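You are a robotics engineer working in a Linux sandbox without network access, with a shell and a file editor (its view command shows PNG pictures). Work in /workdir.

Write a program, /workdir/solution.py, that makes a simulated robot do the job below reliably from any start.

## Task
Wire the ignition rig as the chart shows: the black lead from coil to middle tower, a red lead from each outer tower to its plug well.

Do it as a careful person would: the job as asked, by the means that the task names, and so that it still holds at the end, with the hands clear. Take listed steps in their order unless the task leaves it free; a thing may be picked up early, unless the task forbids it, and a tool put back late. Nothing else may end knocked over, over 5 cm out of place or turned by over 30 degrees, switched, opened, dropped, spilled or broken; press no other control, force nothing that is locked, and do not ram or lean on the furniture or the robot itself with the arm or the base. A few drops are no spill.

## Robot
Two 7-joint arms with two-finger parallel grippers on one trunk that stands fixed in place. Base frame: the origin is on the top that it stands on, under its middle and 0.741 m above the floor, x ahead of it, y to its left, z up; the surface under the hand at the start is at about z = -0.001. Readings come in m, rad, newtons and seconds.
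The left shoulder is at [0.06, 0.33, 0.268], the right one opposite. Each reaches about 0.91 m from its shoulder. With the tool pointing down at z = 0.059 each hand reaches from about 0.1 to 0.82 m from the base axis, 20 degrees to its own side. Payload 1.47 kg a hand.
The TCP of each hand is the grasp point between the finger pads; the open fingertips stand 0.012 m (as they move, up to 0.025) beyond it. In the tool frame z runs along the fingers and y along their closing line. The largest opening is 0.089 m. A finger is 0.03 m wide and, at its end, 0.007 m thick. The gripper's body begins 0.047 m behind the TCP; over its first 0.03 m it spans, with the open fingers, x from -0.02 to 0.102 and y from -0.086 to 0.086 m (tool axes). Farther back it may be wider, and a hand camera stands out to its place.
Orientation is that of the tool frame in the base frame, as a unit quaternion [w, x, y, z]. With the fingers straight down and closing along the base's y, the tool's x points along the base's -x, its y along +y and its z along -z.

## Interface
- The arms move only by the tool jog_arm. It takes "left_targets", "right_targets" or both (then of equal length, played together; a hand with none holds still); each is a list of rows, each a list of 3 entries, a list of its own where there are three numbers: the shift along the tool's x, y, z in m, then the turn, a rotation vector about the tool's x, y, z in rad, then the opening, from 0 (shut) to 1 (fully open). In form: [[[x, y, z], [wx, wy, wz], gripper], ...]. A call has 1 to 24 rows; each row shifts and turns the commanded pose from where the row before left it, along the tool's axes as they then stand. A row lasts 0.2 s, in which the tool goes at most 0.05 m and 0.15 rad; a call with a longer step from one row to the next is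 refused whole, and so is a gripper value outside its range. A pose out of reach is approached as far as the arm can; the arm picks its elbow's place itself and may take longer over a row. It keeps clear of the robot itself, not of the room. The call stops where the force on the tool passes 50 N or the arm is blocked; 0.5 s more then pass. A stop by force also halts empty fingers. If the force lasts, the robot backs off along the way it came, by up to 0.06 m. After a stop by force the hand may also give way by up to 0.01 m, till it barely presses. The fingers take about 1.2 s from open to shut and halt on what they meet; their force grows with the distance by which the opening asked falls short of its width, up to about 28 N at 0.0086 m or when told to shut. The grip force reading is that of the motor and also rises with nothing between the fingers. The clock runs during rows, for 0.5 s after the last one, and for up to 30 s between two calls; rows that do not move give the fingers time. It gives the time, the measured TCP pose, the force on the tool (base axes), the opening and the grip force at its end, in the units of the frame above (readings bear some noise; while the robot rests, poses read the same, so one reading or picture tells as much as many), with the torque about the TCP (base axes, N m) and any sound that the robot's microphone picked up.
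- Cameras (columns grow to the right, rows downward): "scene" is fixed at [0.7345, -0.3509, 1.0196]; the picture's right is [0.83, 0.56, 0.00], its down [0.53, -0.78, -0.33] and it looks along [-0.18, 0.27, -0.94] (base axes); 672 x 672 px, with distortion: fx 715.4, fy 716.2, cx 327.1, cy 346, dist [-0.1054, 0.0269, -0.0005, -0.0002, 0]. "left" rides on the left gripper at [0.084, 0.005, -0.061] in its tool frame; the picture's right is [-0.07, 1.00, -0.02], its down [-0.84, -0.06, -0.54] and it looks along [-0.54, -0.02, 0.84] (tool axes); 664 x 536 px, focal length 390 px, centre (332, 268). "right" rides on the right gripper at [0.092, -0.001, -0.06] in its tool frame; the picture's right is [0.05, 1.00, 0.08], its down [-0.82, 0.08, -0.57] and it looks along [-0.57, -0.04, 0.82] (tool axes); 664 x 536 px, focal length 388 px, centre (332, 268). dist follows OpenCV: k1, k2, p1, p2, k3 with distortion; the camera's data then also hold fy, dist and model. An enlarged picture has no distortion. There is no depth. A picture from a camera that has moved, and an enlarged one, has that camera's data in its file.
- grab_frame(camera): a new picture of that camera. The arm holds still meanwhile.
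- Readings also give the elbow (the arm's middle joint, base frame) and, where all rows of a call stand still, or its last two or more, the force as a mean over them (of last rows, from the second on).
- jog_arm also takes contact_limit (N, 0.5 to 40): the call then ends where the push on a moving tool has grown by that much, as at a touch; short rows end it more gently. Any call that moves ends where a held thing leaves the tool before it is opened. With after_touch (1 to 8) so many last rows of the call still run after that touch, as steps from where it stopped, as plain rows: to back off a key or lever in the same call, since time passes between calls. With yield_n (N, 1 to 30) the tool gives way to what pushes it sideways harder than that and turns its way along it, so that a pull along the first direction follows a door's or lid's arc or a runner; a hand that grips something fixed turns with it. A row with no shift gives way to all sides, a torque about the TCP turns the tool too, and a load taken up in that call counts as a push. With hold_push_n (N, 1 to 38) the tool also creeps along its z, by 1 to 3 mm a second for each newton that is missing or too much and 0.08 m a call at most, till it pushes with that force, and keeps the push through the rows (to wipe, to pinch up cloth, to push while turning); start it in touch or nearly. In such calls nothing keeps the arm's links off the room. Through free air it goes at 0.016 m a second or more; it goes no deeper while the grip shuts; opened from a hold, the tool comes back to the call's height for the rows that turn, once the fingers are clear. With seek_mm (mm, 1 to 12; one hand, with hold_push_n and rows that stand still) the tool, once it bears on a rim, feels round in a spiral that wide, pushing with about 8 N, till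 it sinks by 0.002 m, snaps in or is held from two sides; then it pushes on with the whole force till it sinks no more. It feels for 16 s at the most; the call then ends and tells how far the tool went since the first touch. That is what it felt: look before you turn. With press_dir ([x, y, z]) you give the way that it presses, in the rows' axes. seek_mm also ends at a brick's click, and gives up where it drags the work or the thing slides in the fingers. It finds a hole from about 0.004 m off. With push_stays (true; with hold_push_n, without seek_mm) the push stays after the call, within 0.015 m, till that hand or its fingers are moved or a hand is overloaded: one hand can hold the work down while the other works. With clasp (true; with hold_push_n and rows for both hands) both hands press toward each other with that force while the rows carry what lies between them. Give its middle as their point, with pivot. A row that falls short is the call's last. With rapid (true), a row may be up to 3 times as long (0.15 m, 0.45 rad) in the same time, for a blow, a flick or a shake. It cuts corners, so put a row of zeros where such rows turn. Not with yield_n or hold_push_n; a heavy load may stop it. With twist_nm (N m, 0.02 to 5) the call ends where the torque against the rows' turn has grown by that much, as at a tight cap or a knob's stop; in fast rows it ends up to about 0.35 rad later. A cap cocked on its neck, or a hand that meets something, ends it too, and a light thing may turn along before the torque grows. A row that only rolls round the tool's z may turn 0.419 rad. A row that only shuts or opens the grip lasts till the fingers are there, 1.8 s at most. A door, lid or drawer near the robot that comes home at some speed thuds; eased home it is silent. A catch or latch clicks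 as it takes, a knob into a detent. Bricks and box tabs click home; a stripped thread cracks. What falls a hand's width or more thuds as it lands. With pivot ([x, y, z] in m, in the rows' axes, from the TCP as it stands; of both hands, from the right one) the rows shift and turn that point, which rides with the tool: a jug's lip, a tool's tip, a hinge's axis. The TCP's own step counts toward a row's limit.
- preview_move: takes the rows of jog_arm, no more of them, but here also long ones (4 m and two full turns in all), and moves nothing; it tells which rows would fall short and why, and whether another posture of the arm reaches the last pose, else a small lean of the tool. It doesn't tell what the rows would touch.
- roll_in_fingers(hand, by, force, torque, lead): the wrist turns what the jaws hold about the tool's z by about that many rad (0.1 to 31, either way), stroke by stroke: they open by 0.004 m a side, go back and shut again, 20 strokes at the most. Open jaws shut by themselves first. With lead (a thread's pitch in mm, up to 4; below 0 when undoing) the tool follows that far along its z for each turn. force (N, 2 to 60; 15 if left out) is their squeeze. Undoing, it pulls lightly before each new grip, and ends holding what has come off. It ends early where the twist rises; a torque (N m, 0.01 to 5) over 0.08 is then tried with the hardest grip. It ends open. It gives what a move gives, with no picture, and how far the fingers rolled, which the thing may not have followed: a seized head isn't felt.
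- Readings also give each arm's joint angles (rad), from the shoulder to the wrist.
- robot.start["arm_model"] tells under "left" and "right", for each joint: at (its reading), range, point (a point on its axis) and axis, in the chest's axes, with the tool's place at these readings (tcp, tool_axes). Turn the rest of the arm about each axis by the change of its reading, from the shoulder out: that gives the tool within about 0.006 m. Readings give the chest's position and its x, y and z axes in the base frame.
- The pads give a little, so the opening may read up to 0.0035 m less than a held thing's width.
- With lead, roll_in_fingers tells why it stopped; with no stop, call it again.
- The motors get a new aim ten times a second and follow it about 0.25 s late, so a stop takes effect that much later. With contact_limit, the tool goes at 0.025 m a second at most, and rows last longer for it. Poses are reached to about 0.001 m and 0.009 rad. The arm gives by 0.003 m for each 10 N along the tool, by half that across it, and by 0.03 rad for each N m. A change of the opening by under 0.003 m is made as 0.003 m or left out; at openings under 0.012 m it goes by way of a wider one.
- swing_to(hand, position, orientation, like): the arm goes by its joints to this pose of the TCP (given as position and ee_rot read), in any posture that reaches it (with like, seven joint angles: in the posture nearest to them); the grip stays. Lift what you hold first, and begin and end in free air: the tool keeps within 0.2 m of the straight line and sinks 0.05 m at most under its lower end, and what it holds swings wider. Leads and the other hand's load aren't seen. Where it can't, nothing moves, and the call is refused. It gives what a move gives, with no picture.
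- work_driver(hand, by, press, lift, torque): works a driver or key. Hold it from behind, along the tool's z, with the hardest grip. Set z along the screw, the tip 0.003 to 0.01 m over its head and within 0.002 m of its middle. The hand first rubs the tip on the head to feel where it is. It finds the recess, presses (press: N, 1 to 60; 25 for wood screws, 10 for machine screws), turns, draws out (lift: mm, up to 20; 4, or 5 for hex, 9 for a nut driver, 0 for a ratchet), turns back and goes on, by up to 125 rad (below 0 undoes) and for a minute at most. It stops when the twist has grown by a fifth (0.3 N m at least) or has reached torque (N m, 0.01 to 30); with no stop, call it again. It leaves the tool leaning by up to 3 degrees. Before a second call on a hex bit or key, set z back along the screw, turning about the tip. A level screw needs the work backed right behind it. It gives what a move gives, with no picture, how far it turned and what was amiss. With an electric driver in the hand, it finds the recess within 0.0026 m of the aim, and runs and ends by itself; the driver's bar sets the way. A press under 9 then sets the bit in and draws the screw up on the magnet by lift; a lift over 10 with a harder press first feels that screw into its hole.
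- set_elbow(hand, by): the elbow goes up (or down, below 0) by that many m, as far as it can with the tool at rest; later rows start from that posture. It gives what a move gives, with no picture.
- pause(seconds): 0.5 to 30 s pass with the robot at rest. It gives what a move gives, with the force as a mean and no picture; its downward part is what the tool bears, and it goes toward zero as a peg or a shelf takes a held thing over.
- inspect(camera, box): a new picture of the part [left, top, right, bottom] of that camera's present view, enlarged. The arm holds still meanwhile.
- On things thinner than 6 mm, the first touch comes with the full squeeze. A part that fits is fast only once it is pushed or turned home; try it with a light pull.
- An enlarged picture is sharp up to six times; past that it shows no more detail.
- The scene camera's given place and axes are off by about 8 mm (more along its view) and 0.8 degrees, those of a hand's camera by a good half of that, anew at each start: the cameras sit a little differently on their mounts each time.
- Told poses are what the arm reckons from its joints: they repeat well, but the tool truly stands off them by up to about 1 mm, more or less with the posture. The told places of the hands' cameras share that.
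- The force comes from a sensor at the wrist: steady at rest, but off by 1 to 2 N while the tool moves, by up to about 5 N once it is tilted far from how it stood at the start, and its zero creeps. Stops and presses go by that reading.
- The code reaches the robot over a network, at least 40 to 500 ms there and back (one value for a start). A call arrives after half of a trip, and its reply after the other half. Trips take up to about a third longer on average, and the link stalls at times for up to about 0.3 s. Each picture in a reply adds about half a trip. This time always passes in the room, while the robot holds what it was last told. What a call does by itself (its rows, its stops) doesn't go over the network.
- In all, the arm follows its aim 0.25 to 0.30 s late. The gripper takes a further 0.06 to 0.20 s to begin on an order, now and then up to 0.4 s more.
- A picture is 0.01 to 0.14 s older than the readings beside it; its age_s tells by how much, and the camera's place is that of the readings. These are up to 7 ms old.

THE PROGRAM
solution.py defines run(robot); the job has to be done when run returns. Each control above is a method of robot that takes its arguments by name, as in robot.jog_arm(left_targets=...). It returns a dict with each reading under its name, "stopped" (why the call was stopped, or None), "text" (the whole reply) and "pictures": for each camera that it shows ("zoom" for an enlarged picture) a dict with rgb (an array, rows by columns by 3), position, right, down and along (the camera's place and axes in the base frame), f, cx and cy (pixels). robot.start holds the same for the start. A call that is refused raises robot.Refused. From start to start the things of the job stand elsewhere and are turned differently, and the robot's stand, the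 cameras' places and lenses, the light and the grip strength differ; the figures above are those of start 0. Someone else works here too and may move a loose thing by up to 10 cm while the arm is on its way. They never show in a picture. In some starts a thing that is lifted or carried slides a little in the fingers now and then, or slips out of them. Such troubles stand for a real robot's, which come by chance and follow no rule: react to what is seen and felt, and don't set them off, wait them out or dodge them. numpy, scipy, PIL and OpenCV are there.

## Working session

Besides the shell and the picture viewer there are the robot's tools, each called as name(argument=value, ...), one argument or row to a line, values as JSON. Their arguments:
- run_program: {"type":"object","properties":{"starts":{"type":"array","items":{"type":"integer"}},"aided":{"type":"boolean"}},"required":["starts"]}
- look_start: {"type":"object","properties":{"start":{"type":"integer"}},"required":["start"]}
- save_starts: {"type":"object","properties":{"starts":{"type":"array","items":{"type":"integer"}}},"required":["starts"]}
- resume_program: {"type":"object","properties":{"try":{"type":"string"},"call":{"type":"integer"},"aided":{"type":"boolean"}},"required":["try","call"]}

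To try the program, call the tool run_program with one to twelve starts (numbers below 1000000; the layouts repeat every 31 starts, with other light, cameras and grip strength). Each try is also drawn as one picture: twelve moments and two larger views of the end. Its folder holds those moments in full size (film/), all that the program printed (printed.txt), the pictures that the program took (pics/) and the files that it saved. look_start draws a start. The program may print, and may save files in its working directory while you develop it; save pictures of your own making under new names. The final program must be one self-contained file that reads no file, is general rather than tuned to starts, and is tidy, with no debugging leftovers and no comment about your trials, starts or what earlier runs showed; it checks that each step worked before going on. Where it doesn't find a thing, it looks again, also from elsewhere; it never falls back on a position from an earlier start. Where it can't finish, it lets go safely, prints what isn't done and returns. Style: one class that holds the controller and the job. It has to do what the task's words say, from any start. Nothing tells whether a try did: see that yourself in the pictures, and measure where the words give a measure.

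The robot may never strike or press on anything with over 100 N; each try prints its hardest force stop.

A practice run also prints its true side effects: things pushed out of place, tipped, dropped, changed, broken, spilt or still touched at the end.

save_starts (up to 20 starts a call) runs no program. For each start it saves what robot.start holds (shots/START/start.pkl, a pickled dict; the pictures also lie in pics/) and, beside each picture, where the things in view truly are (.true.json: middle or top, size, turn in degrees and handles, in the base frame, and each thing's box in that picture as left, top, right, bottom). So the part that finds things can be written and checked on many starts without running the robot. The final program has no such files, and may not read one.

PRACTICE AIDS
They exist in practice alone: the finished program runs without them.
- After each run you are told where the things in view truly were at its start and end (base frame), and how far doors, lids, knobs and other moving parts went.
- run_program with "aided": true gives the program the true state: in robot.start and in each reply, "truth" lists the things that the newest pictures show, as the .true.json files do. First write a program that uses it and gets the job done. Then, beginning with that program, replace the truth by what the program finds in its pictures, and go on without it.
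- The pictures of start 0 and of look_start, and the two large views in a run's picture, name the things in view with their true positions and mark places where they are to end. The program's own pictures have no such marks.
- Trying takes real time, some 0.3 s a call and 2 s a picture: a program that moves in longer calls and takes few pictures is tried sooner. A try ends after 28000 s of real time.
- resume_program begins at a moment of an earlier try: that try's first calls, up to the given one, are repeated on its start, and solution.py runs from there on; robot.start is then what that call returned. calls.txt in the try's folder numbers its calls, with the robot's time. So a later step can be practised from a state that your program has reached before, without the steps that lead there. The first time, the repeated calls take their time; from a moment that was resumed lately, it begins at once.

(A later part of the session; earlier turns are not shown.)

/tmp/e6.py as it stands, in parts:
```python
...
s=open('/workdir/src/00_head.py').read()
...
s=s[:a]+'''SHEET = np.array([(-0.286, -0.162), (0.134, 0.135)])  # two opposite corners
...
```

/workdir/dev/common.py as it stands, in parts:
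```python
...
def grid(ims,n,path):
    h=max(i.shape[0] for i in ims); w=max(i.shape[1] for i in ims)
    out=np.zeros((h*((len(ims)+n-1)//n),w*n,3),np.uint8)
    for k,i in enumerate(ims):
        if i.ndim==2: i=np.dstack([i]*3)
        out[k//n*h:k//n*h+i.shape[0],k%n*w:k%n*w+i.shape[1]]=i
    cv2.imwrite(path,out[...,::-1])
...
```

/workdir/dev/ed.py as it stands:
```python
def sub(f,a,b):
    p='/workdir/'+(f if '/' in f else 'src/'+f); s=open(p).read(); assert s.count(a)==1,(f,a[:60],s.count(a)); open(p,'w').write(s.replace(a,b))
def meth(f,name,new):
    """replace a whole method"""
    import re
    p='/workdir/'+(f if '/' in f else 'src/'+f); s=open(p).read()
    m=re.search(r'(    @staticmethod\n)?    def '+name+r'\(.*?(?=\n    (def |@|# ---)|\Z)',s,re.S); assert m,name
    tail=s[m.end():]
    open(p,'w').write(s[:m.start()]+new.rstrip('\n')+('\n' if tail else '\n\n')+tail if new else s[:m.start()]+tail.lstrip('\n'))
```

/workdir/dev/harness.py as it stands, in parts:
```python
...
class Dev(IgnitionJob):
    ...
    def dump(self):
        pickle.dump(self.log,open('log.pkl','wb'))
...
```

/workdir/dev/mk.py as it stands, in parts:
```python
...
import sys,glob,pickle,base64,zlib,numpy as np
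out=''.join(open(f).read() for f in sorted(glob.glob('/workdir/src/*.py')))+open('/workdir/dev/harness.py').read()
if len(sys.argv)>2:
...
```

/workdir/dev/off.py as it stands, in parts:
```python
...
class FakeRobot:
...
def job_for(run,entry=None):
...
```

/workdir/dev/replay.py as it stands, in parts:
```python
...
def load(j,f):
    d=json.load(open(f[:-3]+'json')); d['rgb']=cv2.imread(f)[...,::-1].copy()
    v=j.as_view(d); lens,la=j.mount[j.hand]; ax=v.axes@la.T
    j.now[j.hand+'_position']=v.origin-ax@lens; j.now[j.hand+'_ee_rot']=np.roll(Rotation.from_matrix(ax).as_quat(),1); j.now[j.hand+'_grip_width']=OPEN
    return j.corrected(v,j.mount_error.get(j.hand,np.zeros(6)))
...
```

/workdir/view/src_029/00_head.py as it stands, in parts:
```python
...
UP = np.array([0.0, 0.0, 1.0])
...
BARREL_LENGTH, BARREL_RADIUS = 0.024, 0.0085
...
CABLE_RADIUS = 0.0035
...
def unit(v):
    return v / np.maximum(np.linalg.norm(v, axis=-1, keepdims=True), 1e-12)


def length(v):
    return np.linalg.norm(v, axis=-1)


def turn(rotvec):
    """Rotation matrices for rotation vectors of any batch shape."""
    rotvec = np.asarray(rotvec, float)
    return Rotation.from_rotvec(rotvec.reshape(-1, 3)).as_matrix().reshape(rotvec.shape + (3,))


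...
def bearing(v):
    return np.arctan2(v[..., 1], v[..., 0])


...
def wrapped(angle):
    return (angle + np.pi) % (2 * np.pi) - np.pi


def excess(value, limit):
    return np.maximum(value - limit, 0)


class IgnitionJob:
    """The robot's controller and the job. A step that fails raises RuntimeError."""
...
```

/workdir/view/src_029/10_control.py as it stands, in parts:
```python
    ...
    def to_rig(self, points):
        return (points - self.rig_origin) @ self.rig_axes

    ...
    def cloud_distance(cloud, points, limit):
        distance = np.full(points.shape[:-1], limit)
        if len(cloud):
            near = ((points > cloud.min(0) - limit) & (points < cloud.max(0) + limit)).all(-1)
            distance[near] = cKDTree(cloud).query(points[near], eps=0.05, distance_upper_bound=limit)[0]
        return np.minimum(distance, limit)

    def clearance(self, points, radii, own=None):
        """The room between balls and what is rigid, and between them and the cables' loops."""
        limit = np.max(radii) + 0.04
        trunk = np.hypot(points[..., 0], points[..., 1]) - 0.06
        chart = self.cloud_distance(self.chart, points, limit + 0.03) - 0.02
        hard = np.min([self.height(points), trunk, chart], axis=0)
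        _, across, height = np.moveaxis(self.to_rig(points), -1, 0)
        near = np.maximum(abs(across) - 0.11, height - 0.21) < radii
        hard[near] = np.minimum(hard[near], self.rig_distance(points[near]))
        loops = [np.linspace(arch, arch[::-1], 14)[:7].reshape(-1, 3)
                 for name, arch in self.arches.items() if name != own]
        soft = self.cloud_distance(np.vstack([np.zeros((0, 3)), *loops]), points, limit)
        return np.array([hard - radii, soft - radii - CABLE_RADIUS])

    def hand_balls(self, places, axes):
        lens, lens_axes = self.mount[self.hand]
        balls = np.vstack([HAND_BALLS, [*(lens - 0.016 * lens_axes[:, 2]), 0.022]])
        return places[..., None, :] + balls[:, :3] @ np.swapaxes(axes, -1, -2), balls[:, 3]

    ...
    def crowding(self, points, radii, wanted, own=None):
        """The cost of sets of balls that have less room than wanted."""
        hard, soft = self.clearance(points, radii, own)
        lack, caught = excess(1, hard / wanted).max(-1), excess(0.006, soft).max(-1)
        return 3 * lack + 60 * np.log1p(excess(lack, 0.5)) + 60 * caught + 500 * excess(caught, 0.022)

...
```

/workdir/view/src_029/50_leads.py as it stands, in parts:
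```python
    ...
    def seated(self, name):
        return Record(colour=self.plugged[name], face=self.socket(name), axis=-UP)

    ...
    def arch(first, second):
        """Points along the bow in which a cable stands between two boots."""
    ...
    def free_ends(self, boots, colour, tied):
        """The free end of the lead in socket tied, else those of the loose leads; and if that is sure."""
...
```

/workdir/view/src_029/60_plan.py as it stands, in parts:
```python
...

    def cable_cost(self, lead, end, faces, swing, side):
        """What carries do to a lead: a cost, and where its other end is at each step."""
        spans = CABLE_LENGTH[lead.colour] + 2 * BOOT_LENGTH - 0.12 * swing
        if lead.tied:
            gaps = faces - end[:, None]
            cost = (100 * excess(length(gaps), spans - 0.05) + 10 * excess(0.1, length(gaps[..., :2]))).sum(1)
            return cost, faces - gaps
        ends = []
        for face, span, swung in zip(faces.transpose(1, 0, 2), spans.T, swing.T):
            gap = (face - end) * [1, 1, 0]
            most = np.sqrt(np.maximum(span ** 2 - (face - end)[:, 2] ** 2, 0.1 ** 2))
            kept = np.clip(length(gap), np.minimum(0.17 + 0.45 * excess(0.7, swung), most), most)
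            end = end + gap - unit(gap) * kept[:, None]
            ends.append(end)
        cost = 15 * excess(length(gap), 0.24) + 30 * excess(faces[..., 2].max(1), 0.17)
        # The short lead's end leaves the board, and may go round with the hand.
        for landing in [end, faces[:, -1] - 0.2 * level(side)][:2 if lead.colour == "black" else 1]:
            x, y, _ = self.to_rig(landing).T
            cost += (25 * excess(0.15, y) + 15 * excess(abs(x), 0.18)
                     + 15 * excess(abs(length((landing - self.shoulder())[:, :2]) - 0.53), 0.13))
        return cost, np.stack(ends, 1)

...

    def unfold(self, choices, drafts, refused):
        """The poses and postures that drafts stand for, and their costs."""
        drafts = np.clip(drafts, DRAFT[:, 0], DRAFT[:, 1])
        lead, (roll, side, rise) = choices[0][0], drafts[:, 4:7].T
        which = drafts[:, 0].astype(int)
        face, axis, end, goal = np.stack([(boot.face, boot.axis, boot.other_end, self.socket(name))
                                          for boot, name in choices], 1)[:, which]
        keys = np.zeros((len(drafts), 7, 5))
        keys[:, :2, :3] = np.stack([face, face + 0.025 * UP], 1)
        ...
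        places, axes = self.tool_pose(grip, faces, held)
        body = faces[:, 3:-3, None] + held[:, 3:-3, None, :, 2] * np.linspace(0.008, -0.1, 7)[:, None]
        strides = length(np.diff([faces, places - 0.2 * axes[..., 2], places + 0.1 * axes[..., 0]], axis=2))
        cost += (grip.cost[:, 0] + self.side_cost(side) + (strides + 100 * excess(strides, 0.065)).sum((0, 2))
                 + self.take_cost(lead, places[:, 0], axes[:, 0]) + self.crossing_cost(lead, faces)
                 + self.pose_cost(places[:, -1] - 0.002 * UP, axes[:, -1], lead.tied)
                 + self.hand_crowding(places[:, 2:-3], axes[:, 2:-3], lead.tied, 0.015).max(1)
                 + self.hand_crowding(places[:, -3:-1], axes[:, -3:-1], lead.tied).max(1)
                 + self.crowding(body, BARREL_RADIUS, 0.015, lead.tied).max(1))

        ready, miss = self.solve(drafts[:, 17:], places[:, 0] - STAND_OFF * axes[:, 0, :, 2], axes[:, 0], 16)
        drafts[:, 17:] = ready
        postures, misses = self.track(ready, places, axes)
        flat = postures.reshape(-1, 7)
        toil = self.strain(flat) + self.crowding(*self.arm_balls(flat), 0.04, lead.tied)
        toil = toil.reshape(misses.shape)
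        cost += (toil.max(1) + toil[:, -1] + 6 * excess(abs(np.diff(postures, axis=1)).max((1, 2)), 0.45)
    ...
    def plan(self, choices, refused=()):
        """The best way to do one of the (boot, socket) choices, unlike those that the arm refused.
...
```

```bash
cd /workdir/dev; cat > t_sweep.py <<'E'
from off import *
from scipy.spatial.transform import Slerp
def dense(p,n=8):
    t=np.linspace(0,len(p.places)-1,(len(p.places)-1)*n+1)
    P=np.stack([np.interp(t,np.arange(len(p.places)),p.places[:,k]) for k in range(3)],1)
    return t,P,Slerp(np.arange(len(p.places)),Rotation.from_matrix(p.axes))(t).as_matrix()
def sweep(j,p):
    t,P,R=dense(p); pts,rad=j.hand_balls(P,R); hard,soft=j.clearance(pts,rad,p.boot.tied)
    k,b=np.unravel_index(soft.argmin(),soft.shape)
    return dict(soft=soft.min()*1e3,samp=soft[::8].min()*1e3,end=soft[-1].min()*1e3,t=t[k],ball=j.hand_balls(np.zeros(3),np.eye(3))[0][b]*1e3,centre=(soft+rad+CABLE_RADIUS).min()*1e3,hard=hard[16:-24].min()*1e3)
def fmt(s): return 'soft %.0f samp %.0f end %.0f t%.1f ball %s centre %.0f hard %.0f'%(s['soft'],s['samp'],s['end'],s['t'],s['ball'].round(),s['centre'],s['hard'])
if __name__=='__main__':
  for d in sorted(glob.glob('/workdir/runs/02[78]*')+glob.glob('/workdir/runs/02[01]*')):
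    r=os.path.basename(d)
    if not os.path.exists(d+'/log.pkl'): continue
    for l in pickle.load(open(d+'/log.pkl','rb')):
        if l.get('kind')=='pick':
            j=job_for(r,l); p=l['plan']; s=sweep(j,p)
            if s['soft']<2 or s['hard']<5: print(r,l['call'],j.hand,p.socket,'c%.1f'%p.cost,'side%.0f'%np.degrees(wrapped(p.side-bearing(j.rig_axes[:,0]))),'lean%.0f'%np.degrees(p.draft[1]),fmt(s))
E
OMP_NUM_THREADS=1 python t_sweep.py
```

```text
021_start27 221 right A c9.0 side134 lean37 soft -11 samp -9 end -8 t18.2 ball [  0. -26. -26.] centre 4 hard 15
021_start27 294 right 3 c3.6 side101 lean28 soft -4 samp -2 end 8 t18.4 ball [ -7. -18.   6.] centre 5 hard 39
021_start27 366 right 4 c8.5 side104 lean28 soft -7 samp -5 end 7 t17.8 ball [-7. 18.  6.] centre 2 hard 38
021_start27 390 right 4 c6.7 side109 lean28 soft -7 samp -6 end 5 t18.2 ball [  0. -18. -10.] centre 2 hard 40
021_start62 223 right A c8.7 side135 lean37 soft -12 samp -9 end -9 t18.2 ball [  0. -26. -26.] centre 3 hard 32
021_start62 300 right 3 c6.8 side116 lean28 soft -7 samp -4 end 7 t18.4 ball [ -7. -18.   6.] centre 4 hard 32
021_start62 369 right 4 c25.2 side85 lean43 soft -9 samp -7 end 12 t17.9 ball [-7. 18.  6.] centre 2 hard 47
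021_start63 344 right A c8.9 side133 lean36 soft -10 samp -9 end -8 t18.1 ball [  0. -26. -26.] centre 4 hard 25
021_start63 416 right 3 c5.5 side99 lean43 soft -4 samp -2 end 7 t18.4 ball [ -7. -18.   6.] centre 5 hard 39
021_start63 486 right 4 c1.7 side102 lean28 soft -6 samp -5 end 7 t18.1 ball [ -7. -18.   6.] centre 5 hard 16
021_start64 224 left A c9.2 side133 lean35 soft -12 samp -9 end -9 t18.2 ball [  0. -26. -26.] centre 3 hard 21
021_start64 295 left 3 c1.4 side95 lean27 soft -3 samp -2 end 9 t18.1 ball [-12.  16.  22.] centre 4 hard 16
021_start64 370 left 4 c2.2 side104 lean36 soft -6 samp -4 end 4 t18.2 ball [  0. -18. -10.] centre 4 hard 28
021_start65 222 left A c9.2 side135 lean36 soft -12 samp -9 end -9 t18.2 ball [  0. -26. -26.] centre 3 hard 30
021_start65 297 left 3 c3.1 side100 lean28 soft -4 samp -2 end 8 t18.4 ball [ -7. -18.   6.] centre 5 hard 37
021_start65 395 left 4 c2.8 side103 lean45 soft -8 samp -5 end 2 t18.4 ball [  0. -18. -10.] centre 1 hard 36
021_start67 235 right A c8.8 side134 lean40 soft -13 samp -10 end -10 t18.2 ball [  0. -26. -26.] centre 4 hard 17
021_start67 309 right 3 c8.5 side99 lean29 soft 0 samp 2 end 12 t18.2 ball [-12. -16.  22.] centre 7 hard 45
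021_start67 379 right 4 c2.1 side108 lean29 soft -7 samp -5 end 5 t18.2 ball [  0. -18. -10.] centre 2 hard 41
021_start68 224 left A c9.2 side134 lean36 soft -12 samp -9 end -9 t18.2 ball [  0. -26. -26.] centre 3 hard 18
021_start68 294 left 3 c3.2 side97 lean26 soft -2 samp -2 end 10 t18.1 ball [-12.  16.  22.] centre 5 hard 39
021_start68 447 left 4 c3.3 side114 lean27 soft -7 samp -5 end 6 t18.1 ball [ -7. -18.   6.] centre 4 hard 15
021_start69 224 right A c8.7 side135 lean39 soft -12 samp -9 end -9 t18.2 ball [  0. -26. -26.] centre 4 hard 31
021_start69 296 right 3 c4.5 side110 lean29 soft -6 samp -3 end 7 t18.4 ball [ -7. -18.   6.] centre 5 hard 36
021_start69 368 right 4 c2.1 side105 lean29 soft -6 samp -4 end 6 t17.8 ball [-7. 18.  6.] centre 2 hard 37
021_start70 447 right A c8.7 side133 lean20 soft -9 samp -9 end -8 t18.0 ball [  0. -26. -26.] centre 2 hard 32
021_start70 519 right 3 c4.1 side109 lean28 soft -5 samp -3 end 8 t18.4 ball [ -7. -18.   6.] centre 6 hard 46
021_start70 596 right 4 c2.3 side105 lean28 soft -6 samp -5 end 7 t17.9 ball [-7. 18.  6.] centre 2 hard 24
021_start71 222 left A c8.4 side131 lean17 soft -9 samp -8 end -7 t18.2 ball [  0. -18. -10.] centre 3 hard 34
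021_start71 246 left A c8.3 side131 lean17 soft -9 samp -8 end -7 t18.2 ball [  0. -18. -10.] centre 2 hard 31
021_start71 342 left 3 c1.5 side98 lean28 soft -3 samp -2 end 8 t18.4 ball [ -7. -18.   6.] centre 5 hard 46
021_start71 414 left 4 c2.9 side102 lean45 soft -8 samp -6 end 2 t18.4 ball [  0. -18. -10.] centre 4 hard 45
021_start72 255 left A c9.3 side135 lean37 soft -12 samp -9 end -9 t18.2 ball [  0. -26. -26.] centre 3 hard 19
021_start72 329 left 3 c1.9 side102 lean35 soft -4 samp -2 end 7 t18.4 ball [ -7. -18.   6.] centre 5 hard 44
021_start72 400 left 4 c2.9 side99 lean46 soft -7 samp -7 end 2 t18.0 ball [  0.  18. -10.] centre 4 hard 22
027_start243 268 right A c8.9 side134 lean39 soft -12 samp -9 end -9 t18.2 ball [  0. -26. -26.] centre 4 hard 31
027_start243 338 right 3 c4.4 side117 lean26 soft -7 samp -4 end 7 t18.4 ball [ -7. -18.   6.] centre 4 hard 30
027_start243 408 right 4 c4.2 side121 lean25 soft -7 samp -4 end 6 t18.2 ball [  0. -18. -10.] centre 2 hard 30
027_start26 286 right A c9.2 side133 lean42 soft -14 samp -12 end -12 t18.2 ball [  0. -26. -26.] centre 4 hard 16
027_start26 377 right 3 c4.0 side116 lean27 soft -7 samp -4 end 7 t18.4 ball [ -7. -18.   6.] centre 5 hard 32
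027_start26 465 right 4 c1.8 side105 lean27 soft -6 samp -5 end 7 t17.8 ball [ -7. -18.   6.] centre 5 hard 37
028_start100 226 right A c8.8 side135 lean38 soft -12 samp -9 end -9 t18.2 ball [  0. -26. -26.] centre 3 hard 32
028_start100 307 right 3 c8.8 side102 lean23 soft 0 samp 1 end 12 t17.8 ball [-12. -16.  22.] centre 7 hard 33
028_start100 379 right 4 c1.8 side104 lean28 soft -6 samp -5 end 7 t17.8 ball [ -7. -18.   6.] centre 5 hard 35
028_start205 288 left A c9.2 side135 lean37 soft -12 samp -9 end -9 t18.2 ball [  0. -26. -26.] centre 4 hard 23
028_start205 369 left 3 c1.8 side91 lean28 soft -3 samp -3 end 10 t17.9 ball [-12.  16.  22.] centre 4 hard 39
028_start205 454 left 4 c3.3 side98 lean50 soft -8 samp -8 end 2 t18.0 ball [  0.  18. -10.] centre 4 hard 20
028_start208 246 left A c8.0 side131 lean16 soft -9 samp -7 end -7 t18.2 ball [  0. -18. -10.] centre 2 hard 28
028_start208 354 left 3 c2.2 side100 lean36 soft -4 samp -2 end 8 t18.4 ball [ -7. -18.   6.] centre 5 hard 46
028_start208 446 left 4 c1.9 side105 lean33 soft -6 samp -4 end 5 t18.2 ball [  0. -18. -10.] centre 4 hard 23
028_start208 471 left 4 c1.8 side104 lean30 soft -6 samp -4 end 6 t17.8 ball [-7. 18.  6.] centre 3 hard 17
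028_start211 235 left A c16.3 side130 lean18 soft -9 samp -8 end -8 t17.5 ball [ -7. -18.   6.] centre 3 hard 36
028_start211 323 left 3 c2.4 side96 lean45 soft -3 samp -2 end 8 t18.4 ball [ -7. -18.   6.] centre 5 hard 39
028_start211 432 left 4 c2.8 side101 lean46 soft -7 samp -6 end 2 t18.4 ball [  0. -18. -10.] centre 2 hard 34
028_start212 289 right A c8.7 side135 lean38 soft -12 samp -9 end -9 t18.2 ball [  0. -26. -26.] centre 4 hard 31
028_start212 359 right 3 c4.9 side116 lean26 soft -7 samp -4 end 7 t18.4 ball [ -7. -18.   6.] centre 5 hard 33
028_start212 429 right 4 c2.1 side109 lean26 soft -6 samp -5 end 7 t17.8 ball [ -7. -18.   6.] centre 4 hard 32
028_start213 240 right A c9.1 side133 lean37 soft -11 samp -9 end -8 t18.2 ball [  0. -26. -26.] centre 4 hard 15
028_start213 315 right 3 c6.4 side93 lean57 soft -4 samp -1 end 5 t18.4 ball [ -7. -18.   6.] centre 7 hard 41
028_start213 404 right 4 c1.9 side105 lean28 soft -6 samp -5 end 6 t18.2 ball [  0. -18. -10.] centre 4 hard 37
028_start221 225 left A c9.2 side135 lean36 soft -12 samp -9 end -9 t18.2 ball [  0. -26. -26.] centre 3 hard 17
028_start221 296 left 3 c1.5 side97 lean26 soft -3 samp -2 end 9 t18.1 ball [-12.  16.  22.] centre 4 hard 39
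028_start221 369 left 4 c1.7 side104 lean27 soft -6 samp -5 end 7 t17.8 ball [-7. 18.  6.] centre 3 hard 16
028_start222 248 right A c9.0 side135 lean36 soft -12 samp -9 end -9 t18.2 ball [  0. -26. -26.] centre 3 hard 28
028_start222 323 right 3 c6.1 side104 lean26 soft -4 samp -2 end 8 t18.4 ball [ -7. -18.   6.] centre 5 hard 43
028_start222 392 right 4 c1.7 side104 lean28 soft -6 samp -5 end 7 t17.8 ball [ -7. -18.   6.] centre 4 hard 20
028_start228 280 right A c8.7 side134 lean39 soft -12 samp -9 end -9 t18.2 ball [  0. -26. -26.] centre 4 hard 31
028_start228 386 right 3 c1.5 side103 lean28 soft -4 samp -2 end 8 t18.4 ball [ -7. -18.   6.] centre 5 hard 39
028_start228 459 right 4 c1.7 side104 lean27 soft -6 samp -5 end 7 t17.8 ball [ -7. -18.   6.] centre 5 hard 35
028_start229 221 right A c8.9 side135 lean37 soft -12 samp -9 end -9 t18.2 ball [  0. -26. -26.] centre 3 hard 31
028_start229 293 right 3 c5.4 side101 lean26 soft -3 samp -2 end 6 t18.4 ball [ -7. -18.   6.] centre 5 hard 44
028_start229 363 right 4 c1.7 side105 lean28 soft -7 samp -5 end 6 t17.8 ball [-7. 18.  6.] centre 1 hard 27
028_start237 247 left A c9.2 side135 lean37 soft -13 samp -9 end -9 t18.2 ball [  0. -26. -26.] centre 3 hard 17
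028_start237 334 left 3 c3.6 side94 lean26 soft -3 samp -2 end 11 t18.1 ball [-12.  16.  22.] centre 4 hard 38
028_start237 361 left 3 c4.6 side90 lean26 soft -3 samp -2 end 13 t18.1 ball [-12.  16.  22.] centre 4 hard 35
028_start237 437 left 4 c1.7 side102 lean28 soft -6 samp -5 end 8 t18.1 ball [ -7. -18.   6.] centre 2 hard 15
028_start250 224 left A c9.2 side135 lean35 soft -12 samp -9 end -9 t18.2 ball [  0. -26. -26.] centre 3 hard 14
028_start250 296 left 3 c1.8 side99 lean32 soft -3 samp -3 end 8 t18.4 ball [ -7. -18.   6.] centre 4 hard 44
028_start250 365 left 4 c3.0 side99 lean47 soft -7 samp -7 end 2 t18.4 ball [  0. -18. -10.] centre 4 hard 21
```

save_starts(
  starts=[309],
)

```text
shots/309: start.pkl, pics/000_scene.true.json, pics/000_right.true.json, pics/000_left.true.json
```

```bash
cd /workdir/dev; cat > t_309.py <<'E'
from t_sweep import *
def job309():
    j=S.IgnitionJob(FakeRobot(common.load(309))); j.hand='right'
    j.rig_origin=np.array([.549,-.267,.001]); j.rig_axes=turn(.005*UP)
    j.plugged={'middle':'black','coil':'black'}
    j.arches={'middle':j.arch(j.seated('middle'),j.seated('coil'))}
    M=[((.223,-.146),-1),((.704,-.143),1),((.393,-.114),-1),((.873,-.115),1),((.223,-.092),-1),((.703,-.089),1),((.396,-.025),-1),((.873,-.061),1)]
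    B=[Record(colour='red',face=np.array([x+.012*s,y,.0095]),axis=np.array([s,0.,0]),body=.9,pin=.8,tied=None,crook=np.inf,urgency=0) for (x,y),s in M]
    B[6].axis=unit(np.array([-1,.35,0]))
    B,_=j.free_ends(B,'red',None)
    return j,B
if __name__=='__main__':
    j,B=job309()
    for k in range(int(sys.argv[1]),int(sys.argv[2])):
        j.random=np.random.default_rng(k)
        p=j.plan([(b,'D') for b in (B if k%2 else [B[5]])]); s=sweep(j,p)
        print(k,p.boot.face,'c%.1f'%p.cost,'side%.0f'%np.degrees(wrapped(p.side-bearing(j.rig_axes[:,0]))),'lean%.0f'%np.degrees(p.draft[1]),fmt(s),p.places[5],flush=True)
        pickle.dump(vars(p),open(f'/tmp/p309_{k}.pkl','wb'))
E
sleep 5; export OMP_NUM_THREADS=1; python t_309.py 0 12 & python t_309.py 12 24; wait
```

```text
12 [ 0.715 -0.089  0.009] c6.2 side-112 lean56 soft 2 samp 13 end 28 t13.6 ball [  0. -56. -44.] centre 13 hard 23 [ 0.714 -0.037  0.169]
0 [ 0.715 -0.089  0.009] c5.8 side-106 lean60 soft 5 samp 7 end 28 t9.8 ball [ 12. -16.  22.] centre 12 hard 17 [ 0.729 -0.15   0.177]
13 [ 0.211 -0.146  0.009] c5.2 side-113 lean17 soft 7 samp 8 end 20 t18.1 ball [-12.  16.  22.] centre 14 hard 21 [ 0.316 -0.101  0.161]
1 [ 0.211 -0.092  0.009] c4.1 side-110 lean7 soft 9 samp 9 end 21 t18.1 ball [-12.  16.  22.] centre 16 hard 41 [ 0.403 -0.135  0.163]
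14 [ 0.715 -0.089  0.009] c6.2 side-116 lean60 soft 11 samp 12 end 25 t13.8 ball [  0. -56. -44.] centre 19 hard 39 [ 0.74  -0.058  0.192]
2 [ 0.715 -0.089  0.009] c5.7 side-90 lean60 soft -15 samp 6 end 32 t11.5 ball [ 95.  -5. -74.] centre 8 hard 26 [ 0.733 -0.109  0.172]
15 [ 0.384 -0.025  0.009] c6.2 side-135 lean34 soft 4 samp 4 end 23 t18.0 ball [-12.  16.  22.] centre 11 hard 24 [ 0.299 -0.053  0.125]
3 [ 0.715 -0.089  0.009] c5.4 side-126 lean57 soft 5 samp 10 end 22 t8.4 ball [  0.  56. -44.] centre 16 hard 31 [ 0.78  -0.138  0.178]
16 [ 0.715 -0.089  0.009] c5.8 side-102 lean60 soft 4 samp 7 end 30 t12.2 ball [  0. -56. -44.] centre 15 hard 24 [ 0.715 -0.164  0.172]
4 [ 0.715 -0.089  0.009] c5.4 side-87 lean60 soft 7 samp 8 end 31 t10.1 ball [ 12. -16.  22.] centre 14 hard 29 [ 0.732 -0.097  0.18 ]
17 [ 0.381 -0.114  0.009] c4.6 side-130 lean6 soft 6 samp 7 end 19 t18.1 ball [-12.  16.  22.] centre 13 hard 20 [ 0.328 -0.114  0.169]
5 [ 0.211 -0.092  0.009] c4.0 side-136 lean7 soft 4 samp 5 end 17 t18.2 ball [-12.  16.  22.] centre 11 hard 31 [ 0.33  -0.115  0.147]
18 [ 0.715 -0.089  0.009] c5.8 side-76 lean59 soft -10 samp 0 end 29 t13.5 ball [  0. -44. -40.] centre 2 hard 11 [ 0.741 -0.025  0.146]
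6 [ 0.715 -0.089  0.009] c5.5 side-79 lean59 soft -4 samp 6 end 29 t12.5 ball [  0. -56. -44.] centre 8 hard 25 [ 0.733 -0.108  0.175]
19 [ 0.211 -0.092  0.009] c5.5 side-133 lean34 soft 5 samp 5 end 24 t18.0 ball [-12.  16.  22.] centre 12 hard 32 [ 0.229 -0.106  0.126]
7 [ 0.384 -0.025  0.009] c5.0 side-90 lean6 soft 14 samp 15 end 23 t18.2 ball [-12. -16.  22.] centre 21 hard 43 [ 0.413 -0.058  0.164]
20 [ 0.715 -0.089  0.009] c6.2 side-78 lean52 soft 1 samp 7 end 30 t12.5 ball [  0. -56. -44.] centre 12 hard 36 [ 0.689 -0.051  0.186]
8 [ 0.715 -0.089  0.009] c6.1 side-74 lean53 soft -3 samp 7 end 29 t13.6 ball [  0. -56. -44.] centre 8 hard 28 [ 0.716 -0.104  0.171]
21 [ 0.211 -0.092  0.009] c5.3 side-135 lean9 soft 4 samp 6 end 18 t18.2 ball [-12.  16.  22.] centre 11 hard 33 [ 0.279 -0.078  0.166]
9 [ 0.211 -0.092  0.009] c5.9 side-117 lean36 soft 8 samp 8 end 28 t18.0 ball [-12.  16.  22.] centre 15 hard 42 [ 0.256 -0.183  0.169]
22 [ 0.715 -0.089  0.009] c6.6 side-106 lean13 soft 10 samp 10 end 21 t18.1 ball [-12.  16.  22.] centre 17 hard 46 [ 0.744 -0.158  0.172]
10 [ 0.715 -0.089  0.009] c6.0 side-106 lean59 soft 4 samp 7 end 29 t11.4 ball [  0. -56. -44.] centre 15 hard 25 [ 0.74  -0.118  0.174]
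23 [ 0.211 -0.092  0.009] c4.9 side-133 lean42 soft 6 samp 6 end 24 t18.0 ball [-12.  16.  22.] centre 13 hard 31 [ 0.38  -0.136  0.142]
11 [ 0.211 -0.092  0.009] c4.9 side-130 lean40 soft 6 samp 6 end 25 t18.0 ball [-12.  16.  22.] centre 13 hard 34 [ 0.233 -0.118  0.124]
```

```bash
cd /workdir/dev; grep -ln "def clearance\|def unfold\|def hand_crowding" ../src/*.py; python - <<'E'
from ed import *
import glob,os
def where(s): return os.path.basename([f for f in glob.glob('/workdir/src/*.py') if s in open(f).read()][0])
f=where('def clearance')
sub(f,'''    def clearance(self, points, radii, own=None):''','''    def loop_distance(self, points, limit, own):
        """Distance from the cables' loops and from what they enclose; the own lead doesn't count."""
        loops = [np.linspace(arch, arch[::-1], 14)[:7].reshape(-1, 3)
                 for name, arch in self.arches.items() if name != own]
        return self.cloud_distance(np.vstack([np.zeros((0, 3)), *loops]), points, limit) - CABLE_RADIUS

    def clearance(self, points, radii, own=None):''')
sub(f,'''        loops = [np.linspace(arch, arch[::-1], 14)[:7].reshape(-1, 3)
                 for name, arch in self.arches.items() if name != own]
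        soft = self.cloud_distance(np.vstack([np.zeros((0, 3)), *loops]), points, limit)
        return np.array([hard - radii, soft - radii - CABLE_RADIUS])''','''        return np.array([hard, self.loop_distance(points, limit, own)]) - radii''')
f=where('def unfold')
sub(f,'''    def cable_cost(self''','''    def snagging(self, lead, places, axes):
        """The cost of carries in which the hand sweeps so close by a loop that it could hook it."""
        points, radii = self.hand_balls(places, axes)
        strides = np.diff(points, axis=1)
        room = self.loop_distance(points[:, 1:] - strides / 2, 0.12, lead.tied) - radii - length(strides) / 2
        return 150 * excess(0.01, room).max((1, 2))

    def cable_cost(self''')
sub(f,'''                 + self.crowding(body, BARREL_RADIUS, 0.015, lead.tied).max(1))''','''                 + self.snagging(lead, places[:, 2:-3], axes[:, 2:-3])
                 + self.crowding(body, BARREL_RADIUS, 0.015, lead.tied).max(1))''')
E
cat > t_snag.py <<'E'
from t_sweep import *
import time
def mid(j,p):
    t,P,R=dense(p); pts,rad=j.hand_balls(P,R); soft=j.loop_distance(pts,.2,p.boot.tied)-rad
    back=j.hand_balls(np.zeros(3),np.eye(3))[0][:,2]<-.035
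    m=(t>=2)&(t<=16)
    return '%3.0f/%3.0f'%(soft[m].min()*1e3,soft[m][:,back].min()*1e3)
def desc(j,p): return '%s c%4.1f snag%4.1f room %s side%4.0f lean%2.0f roll%4.0f'%(j.to_rig(p.boot.face).round(2),p.cost,j.snagging(p.boot,p.places[None,2:-3],p.axes[None,2:-3])[0],mid(j,p),np.degrees(wrapped(p.side-bearing(j.rig_axes[:,0]))),np.degrees(p.draft[1]),np.degrees(p.draft[4]))
if __name__=='__main__':
  for r in sys.argv[1:]:
    L=pickle.load(open(f'/workdir/runs/{r}/log.pkl','rb'))
    for l in L:
        if l.get('kind')=='plan': last=l
        if l.get('kind')=='pick' and l['plan'].boot.colour=='red':
            j=job_for(r,last); p=l['plan']; t=time.process_time(); q=j.plan(last['choices'])
            print(r[9:],p.socket,'OLD',desc(j,p),'NEW',desc(j,q),'%.0fs'%(time.process_time()-t),flush=True)
E
export OMP_NUM_THREADS=1; (python t_309.py 0 10; python t_snag.py 028_start100 028_start205) > /tmp/a.txt & (python t_309.py 10 20; python t_snag.py 028_start211 028_start213) >/tmp/b.txt; wait; cat /tmp/a.txt /tmp/b.txt
```

```text
../src/10_control.py
../src/60_plan.py
0 [ 0.715 -0.089  0.009] c6.8 side-93 lean6 soft 13 samp 13 end 23 t18.1 ball [-12.  16.  22.] centre 20 hard 27 [ 0.569 -0.088  0.134]
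1 [ 0.211 -0.092  0.009] c3.2 side-125 lean11 soft 6 samp 6 end 19 t18.1 ball [-12.  16.  22.] centre 13 hard 34 [ 0.364 -0.157  0.124]
2 [ 0.715 -0.089  0.009] c7.1 side-106 lean13 soft 9 samp 10 end 21 t18.1 ball [-12.  16.  22.] centre 16 hard 40 [ 0.61  -0.096  0.168]
3 [ 0.211 -0.146  0.009] c5.9 side-124 lean44 soft 8 samp 8 end 27 t18.0 ball [-12.  16.  22.] centre 15 hard 36 [ 0.322 -0.167  0.143]
4 [ 0.715 -0.089  0.009] c6.7 side-105 lean57 soft 13 samp 14 end 30 t17.9 ball [-12.  16.  22.] centre 20 hard 50 [ 0.759 -0.089  0.208]
5 [ 0.211 -0.092  0.009] c3.9 side-136 lean9 soft 3 samp 4 end 17 t18.2 ball [-12.  16.  22.] centre 10 hard 31 [ 0.306 -0.098  0.137]
6 [ 0.715 -0.089  0.009] c7.1 side-84 lean60 soft 16 samp 16 end 32 t18.0 ball [-12. -16.  22.] centre 23 hard 50 [ 0.738 -0.114  0.183]
7 [ 0.381 -0.114  0.009] c5.6 side-128 lean14 soft 5 samp 6 end 19 t18.1 ball [-12.  16.  22.] centre 12 hard 46 [ 0.305 -0.049  0.153]
8 [ 0.715 -0.089  0.009] c6.7 side-100 lean60 soft 16 samp 16 end 31 t18.0 ball [-12.  16.  22.] centre 23 hard 50 [ 0.736 -0.121  0.203]
9 [ 0.211 -0.092  0.009] c5.0 side-132 lean44 soft 6 samp 6 end 24 t18.0 ball [-12.  16.  22.] centre 13 hard 39 [ 0.252 -0.094  0.126]
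100 D OLD [0.17 0.18 0.01] c 7.0 snag 2.2 room  10/ 10 side -85 lean10 roll  -5 NEW [-0.17  0.2   0.01] c 6.1 snag 0.0 room  41/ 97 side-126 lean 8 roll  -1 4s
100 2 OLD [-0.12  0.16  0.01] c 1.0 snag 0.0 room 145/145 side 103 lean28 roll -31 NEW [-0.12  0.16  0.01] c 1.0 snag 0.0 room 145/145 side 103 lean28 roll -31 4s
100 1 OLD [-0.17  0.2   0.01] c 6.1 snag 0.0 room  67/ 87 side 109 lean58 roll  -1 NEW [-0.17  0.2   0.01] c 6.4 snag 0.0 room  63/ 68 side 108 lean59 roll   0 4s
100 A OLD [0.08 0.15 0.01] c 8.8 snag 1.3 room   3/  3 side 135 lean38 roll  67 NEW [0.08 0.15 0.01] c 8.9 snag 0.7 room   6/ 14 side 131 lean17 roll  35 6s
100 B OLD [-0.34  0.12  0.01] c 3.8 snag 0.0 room  38/ 38 side 137 lean59 roll   0 NEW [-0.16  0.15  0.01] c 3.5 snag 0.0 room  41/ 41 side 132 lean11 roll   0 5s
100 3 OLD [0.17 0.11 0.01] c 8.8 snag 0.0 room  30/ 46 side 102 lean23 roll   4 NEW [0.17 0.11 0.01] c 8.7 snag 0.0 room  26/ 44 side 111 lean25 roll   6 7s
100 C OLD [0.34 0.15 0.01] c 5.3 snag 0.0 room  47/ 47 side  83 lean57 roll   0 NEW [0.34 0.15 0.01] c 5.3 snag 0.0 room  48/ 55 side  81 lean58 roll   0 5s
100 4 OLD [-0.19  0.14  0.01] c 1.8 snag 0.0 room  13/ 64 side 104 lean28 roll -63 NEW [-0.19  0.14  0.01] c 1.8 snag 0.0 room  11/ 64 side 104 lean27 roll -58 6s
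205 D OLD [-0.17  0.15  0.01] c 5.6 snag 0.0 room  38/ 76 side-130 lean56 roll   4 NEW [-0.17  0.15  0.01] c 5.0 snag 0.0 room  36/ 70 side-130 lean56 roll  -2 5s
205 2 OLD [0.22 0.14 0.01] c 3.2 snag 0.0 room  86/116 side  79 lean28 roll -56 NEW [0.22 0.14 0.01] c 3.2 snag 0.0 room  60/105 side  79 lean28 roll -55 4s
205 1 OLD [-0.17  0.2   0.01] c10.1 snag 0.0 room  39/ 54 side  74 lean60 roll   0 NEW [-0.17  0.2   0.01] c10.7 snag 0.0 room  19/ 19 side  68 lean51 roll   0 5s
205 A OLD [0.16 0.07 0.01] c 9.2 snag 1.1 room   4/  4 side 135 lean37 roll  58 NEW [0.16 0.07 0.01] c10.1 snag 0.6 room   6/ 12 side 131 lean34 roll  56 7s
205 B OLD [0.17 0.18 0.01] c 3.8 snag 0.0 room  37/ 41 side  51 lean60 roll   0 NEW [0.17 0.12 0.01] c 3.3 snag 0.0 room  45/ 59 side  67 lean12 roll   0 6s
205 3 OLD [-0.1   0.12  0.01] c 1.8 snag 0.0 room  26/ 78 side  91 lean28 roll  15 NEW [-0.1   0.12  0.01] c 1.8 snag 0.0 room  26/ 77 side  92 lean28 roll  16 7s
205 C OLD [0.17 0.12 0.01] c 3.3 snag 0.0 room  37/ 69 side  62 lean13 roll   2 NEW [0.17 0.12 0.01] c 3.6 snag 0.0 room  36/ 78 side  62 lean12 roll   0 6s
205 4 OLD [-0.11  0.07  0.02] c 3.3 snag 0.0 room  12/ 51 side  98 lean50 roll 150 NEW [-0.11  0.07  0.02] c 3.4 snag 0.0 room  14/ 50 side  99 lean51 roll 150 7s
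10 [ 0.715 -0.089  0.009] c6.7 side-91 lean60 soft 16 samp 16 end 31 t18.0 ball [-12. -16.  22.] centre 23 hard 44 [ 0.724 -0.133  0.181]
11 [ 0.211 -0.092  0.009] c3.5 side-130 lean6 soft 5 samp 6 end 18 t18.2 ball [-12.  16.  22.] centre 12 hard 33 [ 0.366 -0.129  0.158]
12 [ 0.715 -0.089  0.009] c6.9 side-89 lean60 soft 16 samp 16 end 32 t18.0 ball [-12. -16.  22.] centre 23 hard 27 [ 0.54  -0.176  0.124]
13 [ 0.211 -0.146  0.009] c5.6 side-131 lean48 soft 8 samp 8 end 23 t18.0 ball [-12.  16.  22.] centre 15 hard 32 [ 0.23  -0.187  0.126]
14 [ 0.715 -0.089  0.009] c7.4 side-128 lean9 soft 5 samp 6 end 19 t18.2 ball [-12.  16.  22.] centre 12 hard 41 [ 0.665 -0.056  0.184]
15 [ 0.211 -0.146  0.009] c6.2 side-127 lean60 soft 11 samp 11 end 22 t18.0 ball [-7. 18.  6.] centre 19 hard 28 [ 0.403 -0.247  0.165]
16 [ 0.715 -0.089  0.009] c7.2 side-105 lean60 soft 14 samp 14 end 29 t18.0 ball [-12.  16.  22.] centre 21 hard 33 [ 0.6   -0.2    0.161]
17 [ 0.381 -0.114  0.009] c4.4 side-129 lean6 soft 6 samp 7 end 18 t18.2 ball [-12.  16.  22.] centre 13 hard 31 [ 0.337 -0.041  0.163]
18 [ 0.715 -0.089  0.009] c7.2 side-90 lean55 soft 15 samp 15 end 32 t18.0 ball [-12. -16.  22.] centre 22 hard 38 [ 0.563 -0.176  0.168]
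19 [ 0.211 -0.092  0.009] c6.0 side-133 lean40 soft 5 samp 5 end 23 t18.0 ball [-12.  16.  22.] centre 12 hard 32 [ 0.238 -0.151  0.147]
211 D OLD [-0.17  0.2   0.01] c 3.3 snag 0.0 room  44/ 86 side-115 lean57 roll   0 NEW [-0.17  0.2   0.01] c 3.4 snag 0.0 room  42/ 79 side-112 lean57 roll   0 4s
211 2 OLD [0.21 0.16 0.01] c 2.9 snag 0.0 room  99/130 side  82 lean27 roll -50 NEW [0.21 0.16 0.01] c 2.9 snag 0.0 room  82/116 side  82 lean28 roll -55 4s
211 1 OLD [0.15 0.14 0.02] c 8.6 snag 1.4 room  18/ 31 side  64 lean27 roll   0 NEW [0.15 0.14 0.02] c 8.6 snag 0.0 room  19/ 34 side  62 lean26 roll   3 5s
211 A OLD [-0.34  0.19  0.01] c16.3 snag 1.6 room   7/ 16 side 130 lean18 roll -43 NEW [-0.34  0.19  0.01] c18.8 snag 1.2 room   7/ 18 side 129 lean16 roll -40 5s
211 B OLD [0.34 0.14 0.01] c 3.3 snag 0.0 room  32/ 48 side  46 lean12 roll   2 NEW [0.34 0.14 0.01] c 3.1 snag 0.0 room  33/ 50 side  47 lean14 roll   0 5s
211 3 OLD [-0.18  0.14  0.02] c 2.4 snag 0.0 room  25/ 65 side  96 lean45 roll -99 NEW [-0.18  0.14  0.02] c 2.4 snag 0.0 room  25/ 66 side  96 lean45 roll -99 5s
211 C OLD [0.17 0.12 0.01] c 3.8 snag 0.0 room  38/ 71 side  56 lean11 roll   0 NEW [0.17 0.12 0.01] c 3.8 snag 0.0 room  47/ 82 side  72 lean 8 roll   1 6s
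211 4 OLD [-0.12  0.08  0.02] c 2.8 snag 0.0 room  12/ 59 side 101 lean46 roll  40 NEW [-0.12  0.08  0.02] c 2.8 snag 0.0 room  12/ 58 side 101 lean46 roll  41 7s
213 D OLD [-0.17  0.16  0.01] c 5.6 snag 0.0 room  30/ 90 side-127 lean 9 roll  -5 NEW [-0.34  0.12  0.01] c 5.2 snag 0.0 room  34/ 88 side-132 lean39 roll  -0 5s
213 2 OLD [0.21 0.17 0.01] c 3.3 snag 0.0 room  83/126 side 124 lean32 roll  -0 NEW [0.21 0.17 0.01] c 3.3 snag 0.0 room  81/110 side 123 lean32 roll   2 4s
213 1 OLD [-0.17  0.21  0.01] c 6.3 snag 0.0 room  69/ 74 side 106 lean60 roll   0 NEW [-0.17  0.21  0.01] c 6.3 snag 0.0 room  69/ 74 side 106 lean60 roll   0 4s
213 A OLD [0.12 0.07 0.01] c 9.1 snag 1.0 room   5/  7 side 133 lean37 roll  62 NEW [0.12 0.07 0.01] c 9.9 snag 0.6 room   6/  9 side 131 lean39 roll  67 6s
213 B OLD [-0.34  0.18  0.01] c 3.2 snag 0.0 room  27/ 27 side 142 lean60 roll   0 NEW [-0.34  0.18  0.01] c 3.3 snag 0.0 room  30/ 30 side 147 lean12 roll  -1 6s
213 3 OLD [0.31 0.21 0.01] c 6.4 snag 0.0 room  26/ 52 side  93 lean57 roll  98 NEW [0.31 0.21 0.01] c 6.4 snag 0.0 room  26/ 52 side  93 lean57 roll  98 5s
213 C OLD [0.17 0.12 0.01] c 4.9 snag 0.0 room  47/ 48 side  81 lean57 roll   2 NEW [0.17 0.12 0.01] c 6.3 snag 0.0 room  24/ 51 side 101 lean12 roll   0 6s
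213 4 OLD [-0.23  0.13  0.01] c 1.9 snag 0.1 room  13/ 63 side 105 lean28 roll -63 NEW [-0.23  0.13  0.01] c 1.9 snag 0.0 room  11/ 65 side 104 lean28 roll -59 7s
```

```bash
cd /workdir; cat > dev/peek.py <<'E'
import numpy as np
def run(robot):
    r=robot.grab_frame(camera='scene'); p=r['pictures']['scene']
    d=np.array([.66,-.34,.17])-p['position']; u=p['cx']+p['f']*(d@p['right'])/(d@p['along']); v=p['cy']+p['f']*(d@p['down'])/(d@p['along'])
    robot.inspect(camera='scene',box=[int(max(u-80,0)),int(v-80),int(max(u-80,0)+160),int(v+80)])
    robot.grab_frame(camera='right')
E
cp dev/peek.py solution.py
```

```text
(no output)
```

resume_program(
  try="029_start309",
  call=128,
)

```text
start 309: the program ran to its end; ended at 238 s after 3 calls; force stops 0; side effects: ig red3 lead b is still touched; ig coil lead is still touched; picture: runs/033_start309/film.png
truly, at the start (base frame, m): coil lead middle [0.549, -0.172, 0.005]; black lead boot middle [0.389, -0.172, 0.009], turned 93.0 degrees; black lead boot middle [0.709, -0.17, 0.009], turned -93.0 degrees; red plug lead middle [0.464, -0.145, 0.005]; red lead boot middle [0.223, -0.146, 0.009], turned -96.0 degrees; red lead boot middle [0.704, -0.143, 0.009], turned -101.0 degrees; red plug lead middle [0.633, -0.117, 0.005]; red lead boot middle [0.393, -0.118, 0.009], turned -109.0 degrees; red lead boot middle [0.873, -0.115, 0.009], turned 107.0 degrees; red plug lead middle [0.463, -0.091, 0.005]; red lead boot middle [0.223, -0.092, 0.009], turned -96.0 degrees; red lead boot middle [0.703, -0.089, 0.009], turned -101.0 degrees; red plug lead middle [0.633, -0.063, 0.005]; red lead boot middle [0.393, -0.064, 0.009], turned -109.0 degrees; red lead boot middle [0.873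, -0.061, 0.009], turned 107.0 degrees; ignition rig middle [0.549, -0.267, 0.057], turned 0.0 degrees
truly, at the end (base frame, m): coil lead middle [0.651, -0.342, 0.174]; black lead boot middle [0.709, -0.315, 0.119], turned -174.0 degrees; black lead boot middle [0.6, -0.303, 0.125], turned -104.0 degrees; red plug lead middle [0.464, -0.144, 0.005]; red lead boot middle [0.223, -0.146, 0.009], turned 101.0 degrees; red lead boot middle [0.704, -0.143, 0.009], turned -89.0 degrees; red plug lead middle [0.633, -0.116, 0.005]; red lead boot middle [0.393, -0.114, 0.009], turned -112.0 degrees; red lead boot middle [0.873, -0.115, 0.009], turned -133.0 degrees; red plug lead middle [0.564, -0.204, 0.196]; red lead boot middle [0.454, -0.113, 0.027], turned -6.0 degrees; red lead boot middle [0.659, -0.309, 0.17], turned -86.0 degrees; red plug lead middle [0.633, -0.058, 0.005]; red lead boot middle [0.396, -0.025, 0.002], turned -42.0 degrees; red lead boot middle [0.873, -0.061, 0.009], turned 91.0 degrees; ignition rig middle [0.515, -0.293, 0.057], turned -7.0 degrees
```

```bash
cd /workdir; cat src/*.py > solution.py; cd dev; python - <<'E'
import common,glob,cv2
fs=sorted(glob.glob('/workdir/runs/032_start309/pics/*.png'))[-2:]; print(fs)
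common.grid([cv2.imread(f)[...,::-1] for f in fs],2,'/workdir/view/m.png')
E
```

```text
[]Traceback (most recent call last):
  File "<stdin>", line 3, in <module>
  File "/workdir/dev/common.py", line 20, in grid
    h=max(i.shape[0] for i in ims); w=max(i.shape[1] for i in ims)
ValueError: max() iterable argument is empty
```

View /workdir/view/m.png

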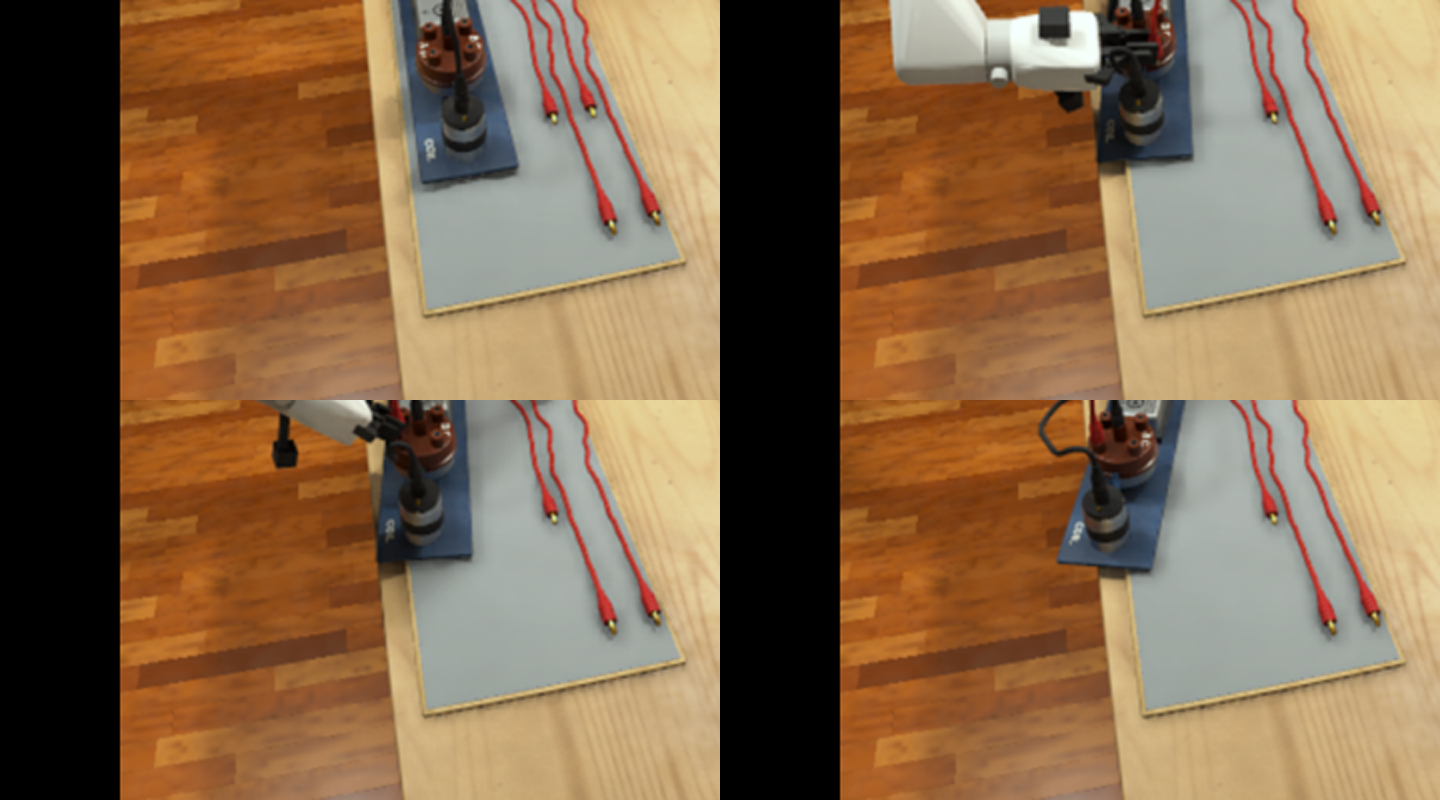

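```bash
cd /workdir/dev; python - <<'E'
import common,glob,cv2
fs=sorted(glob.glob('/workdir/runs/033_start309/pics/*.png'))[-2:]; print(fs)
common.grid([cv2.imread(f)[...,::-1] for f in fs],2,'/workdir/view/m.png')
E
```

```text
['/workdir/runs/033_start309/pics/161_zoom.png', '/workdir/runs/033_start309/pics/162_right.png']
```

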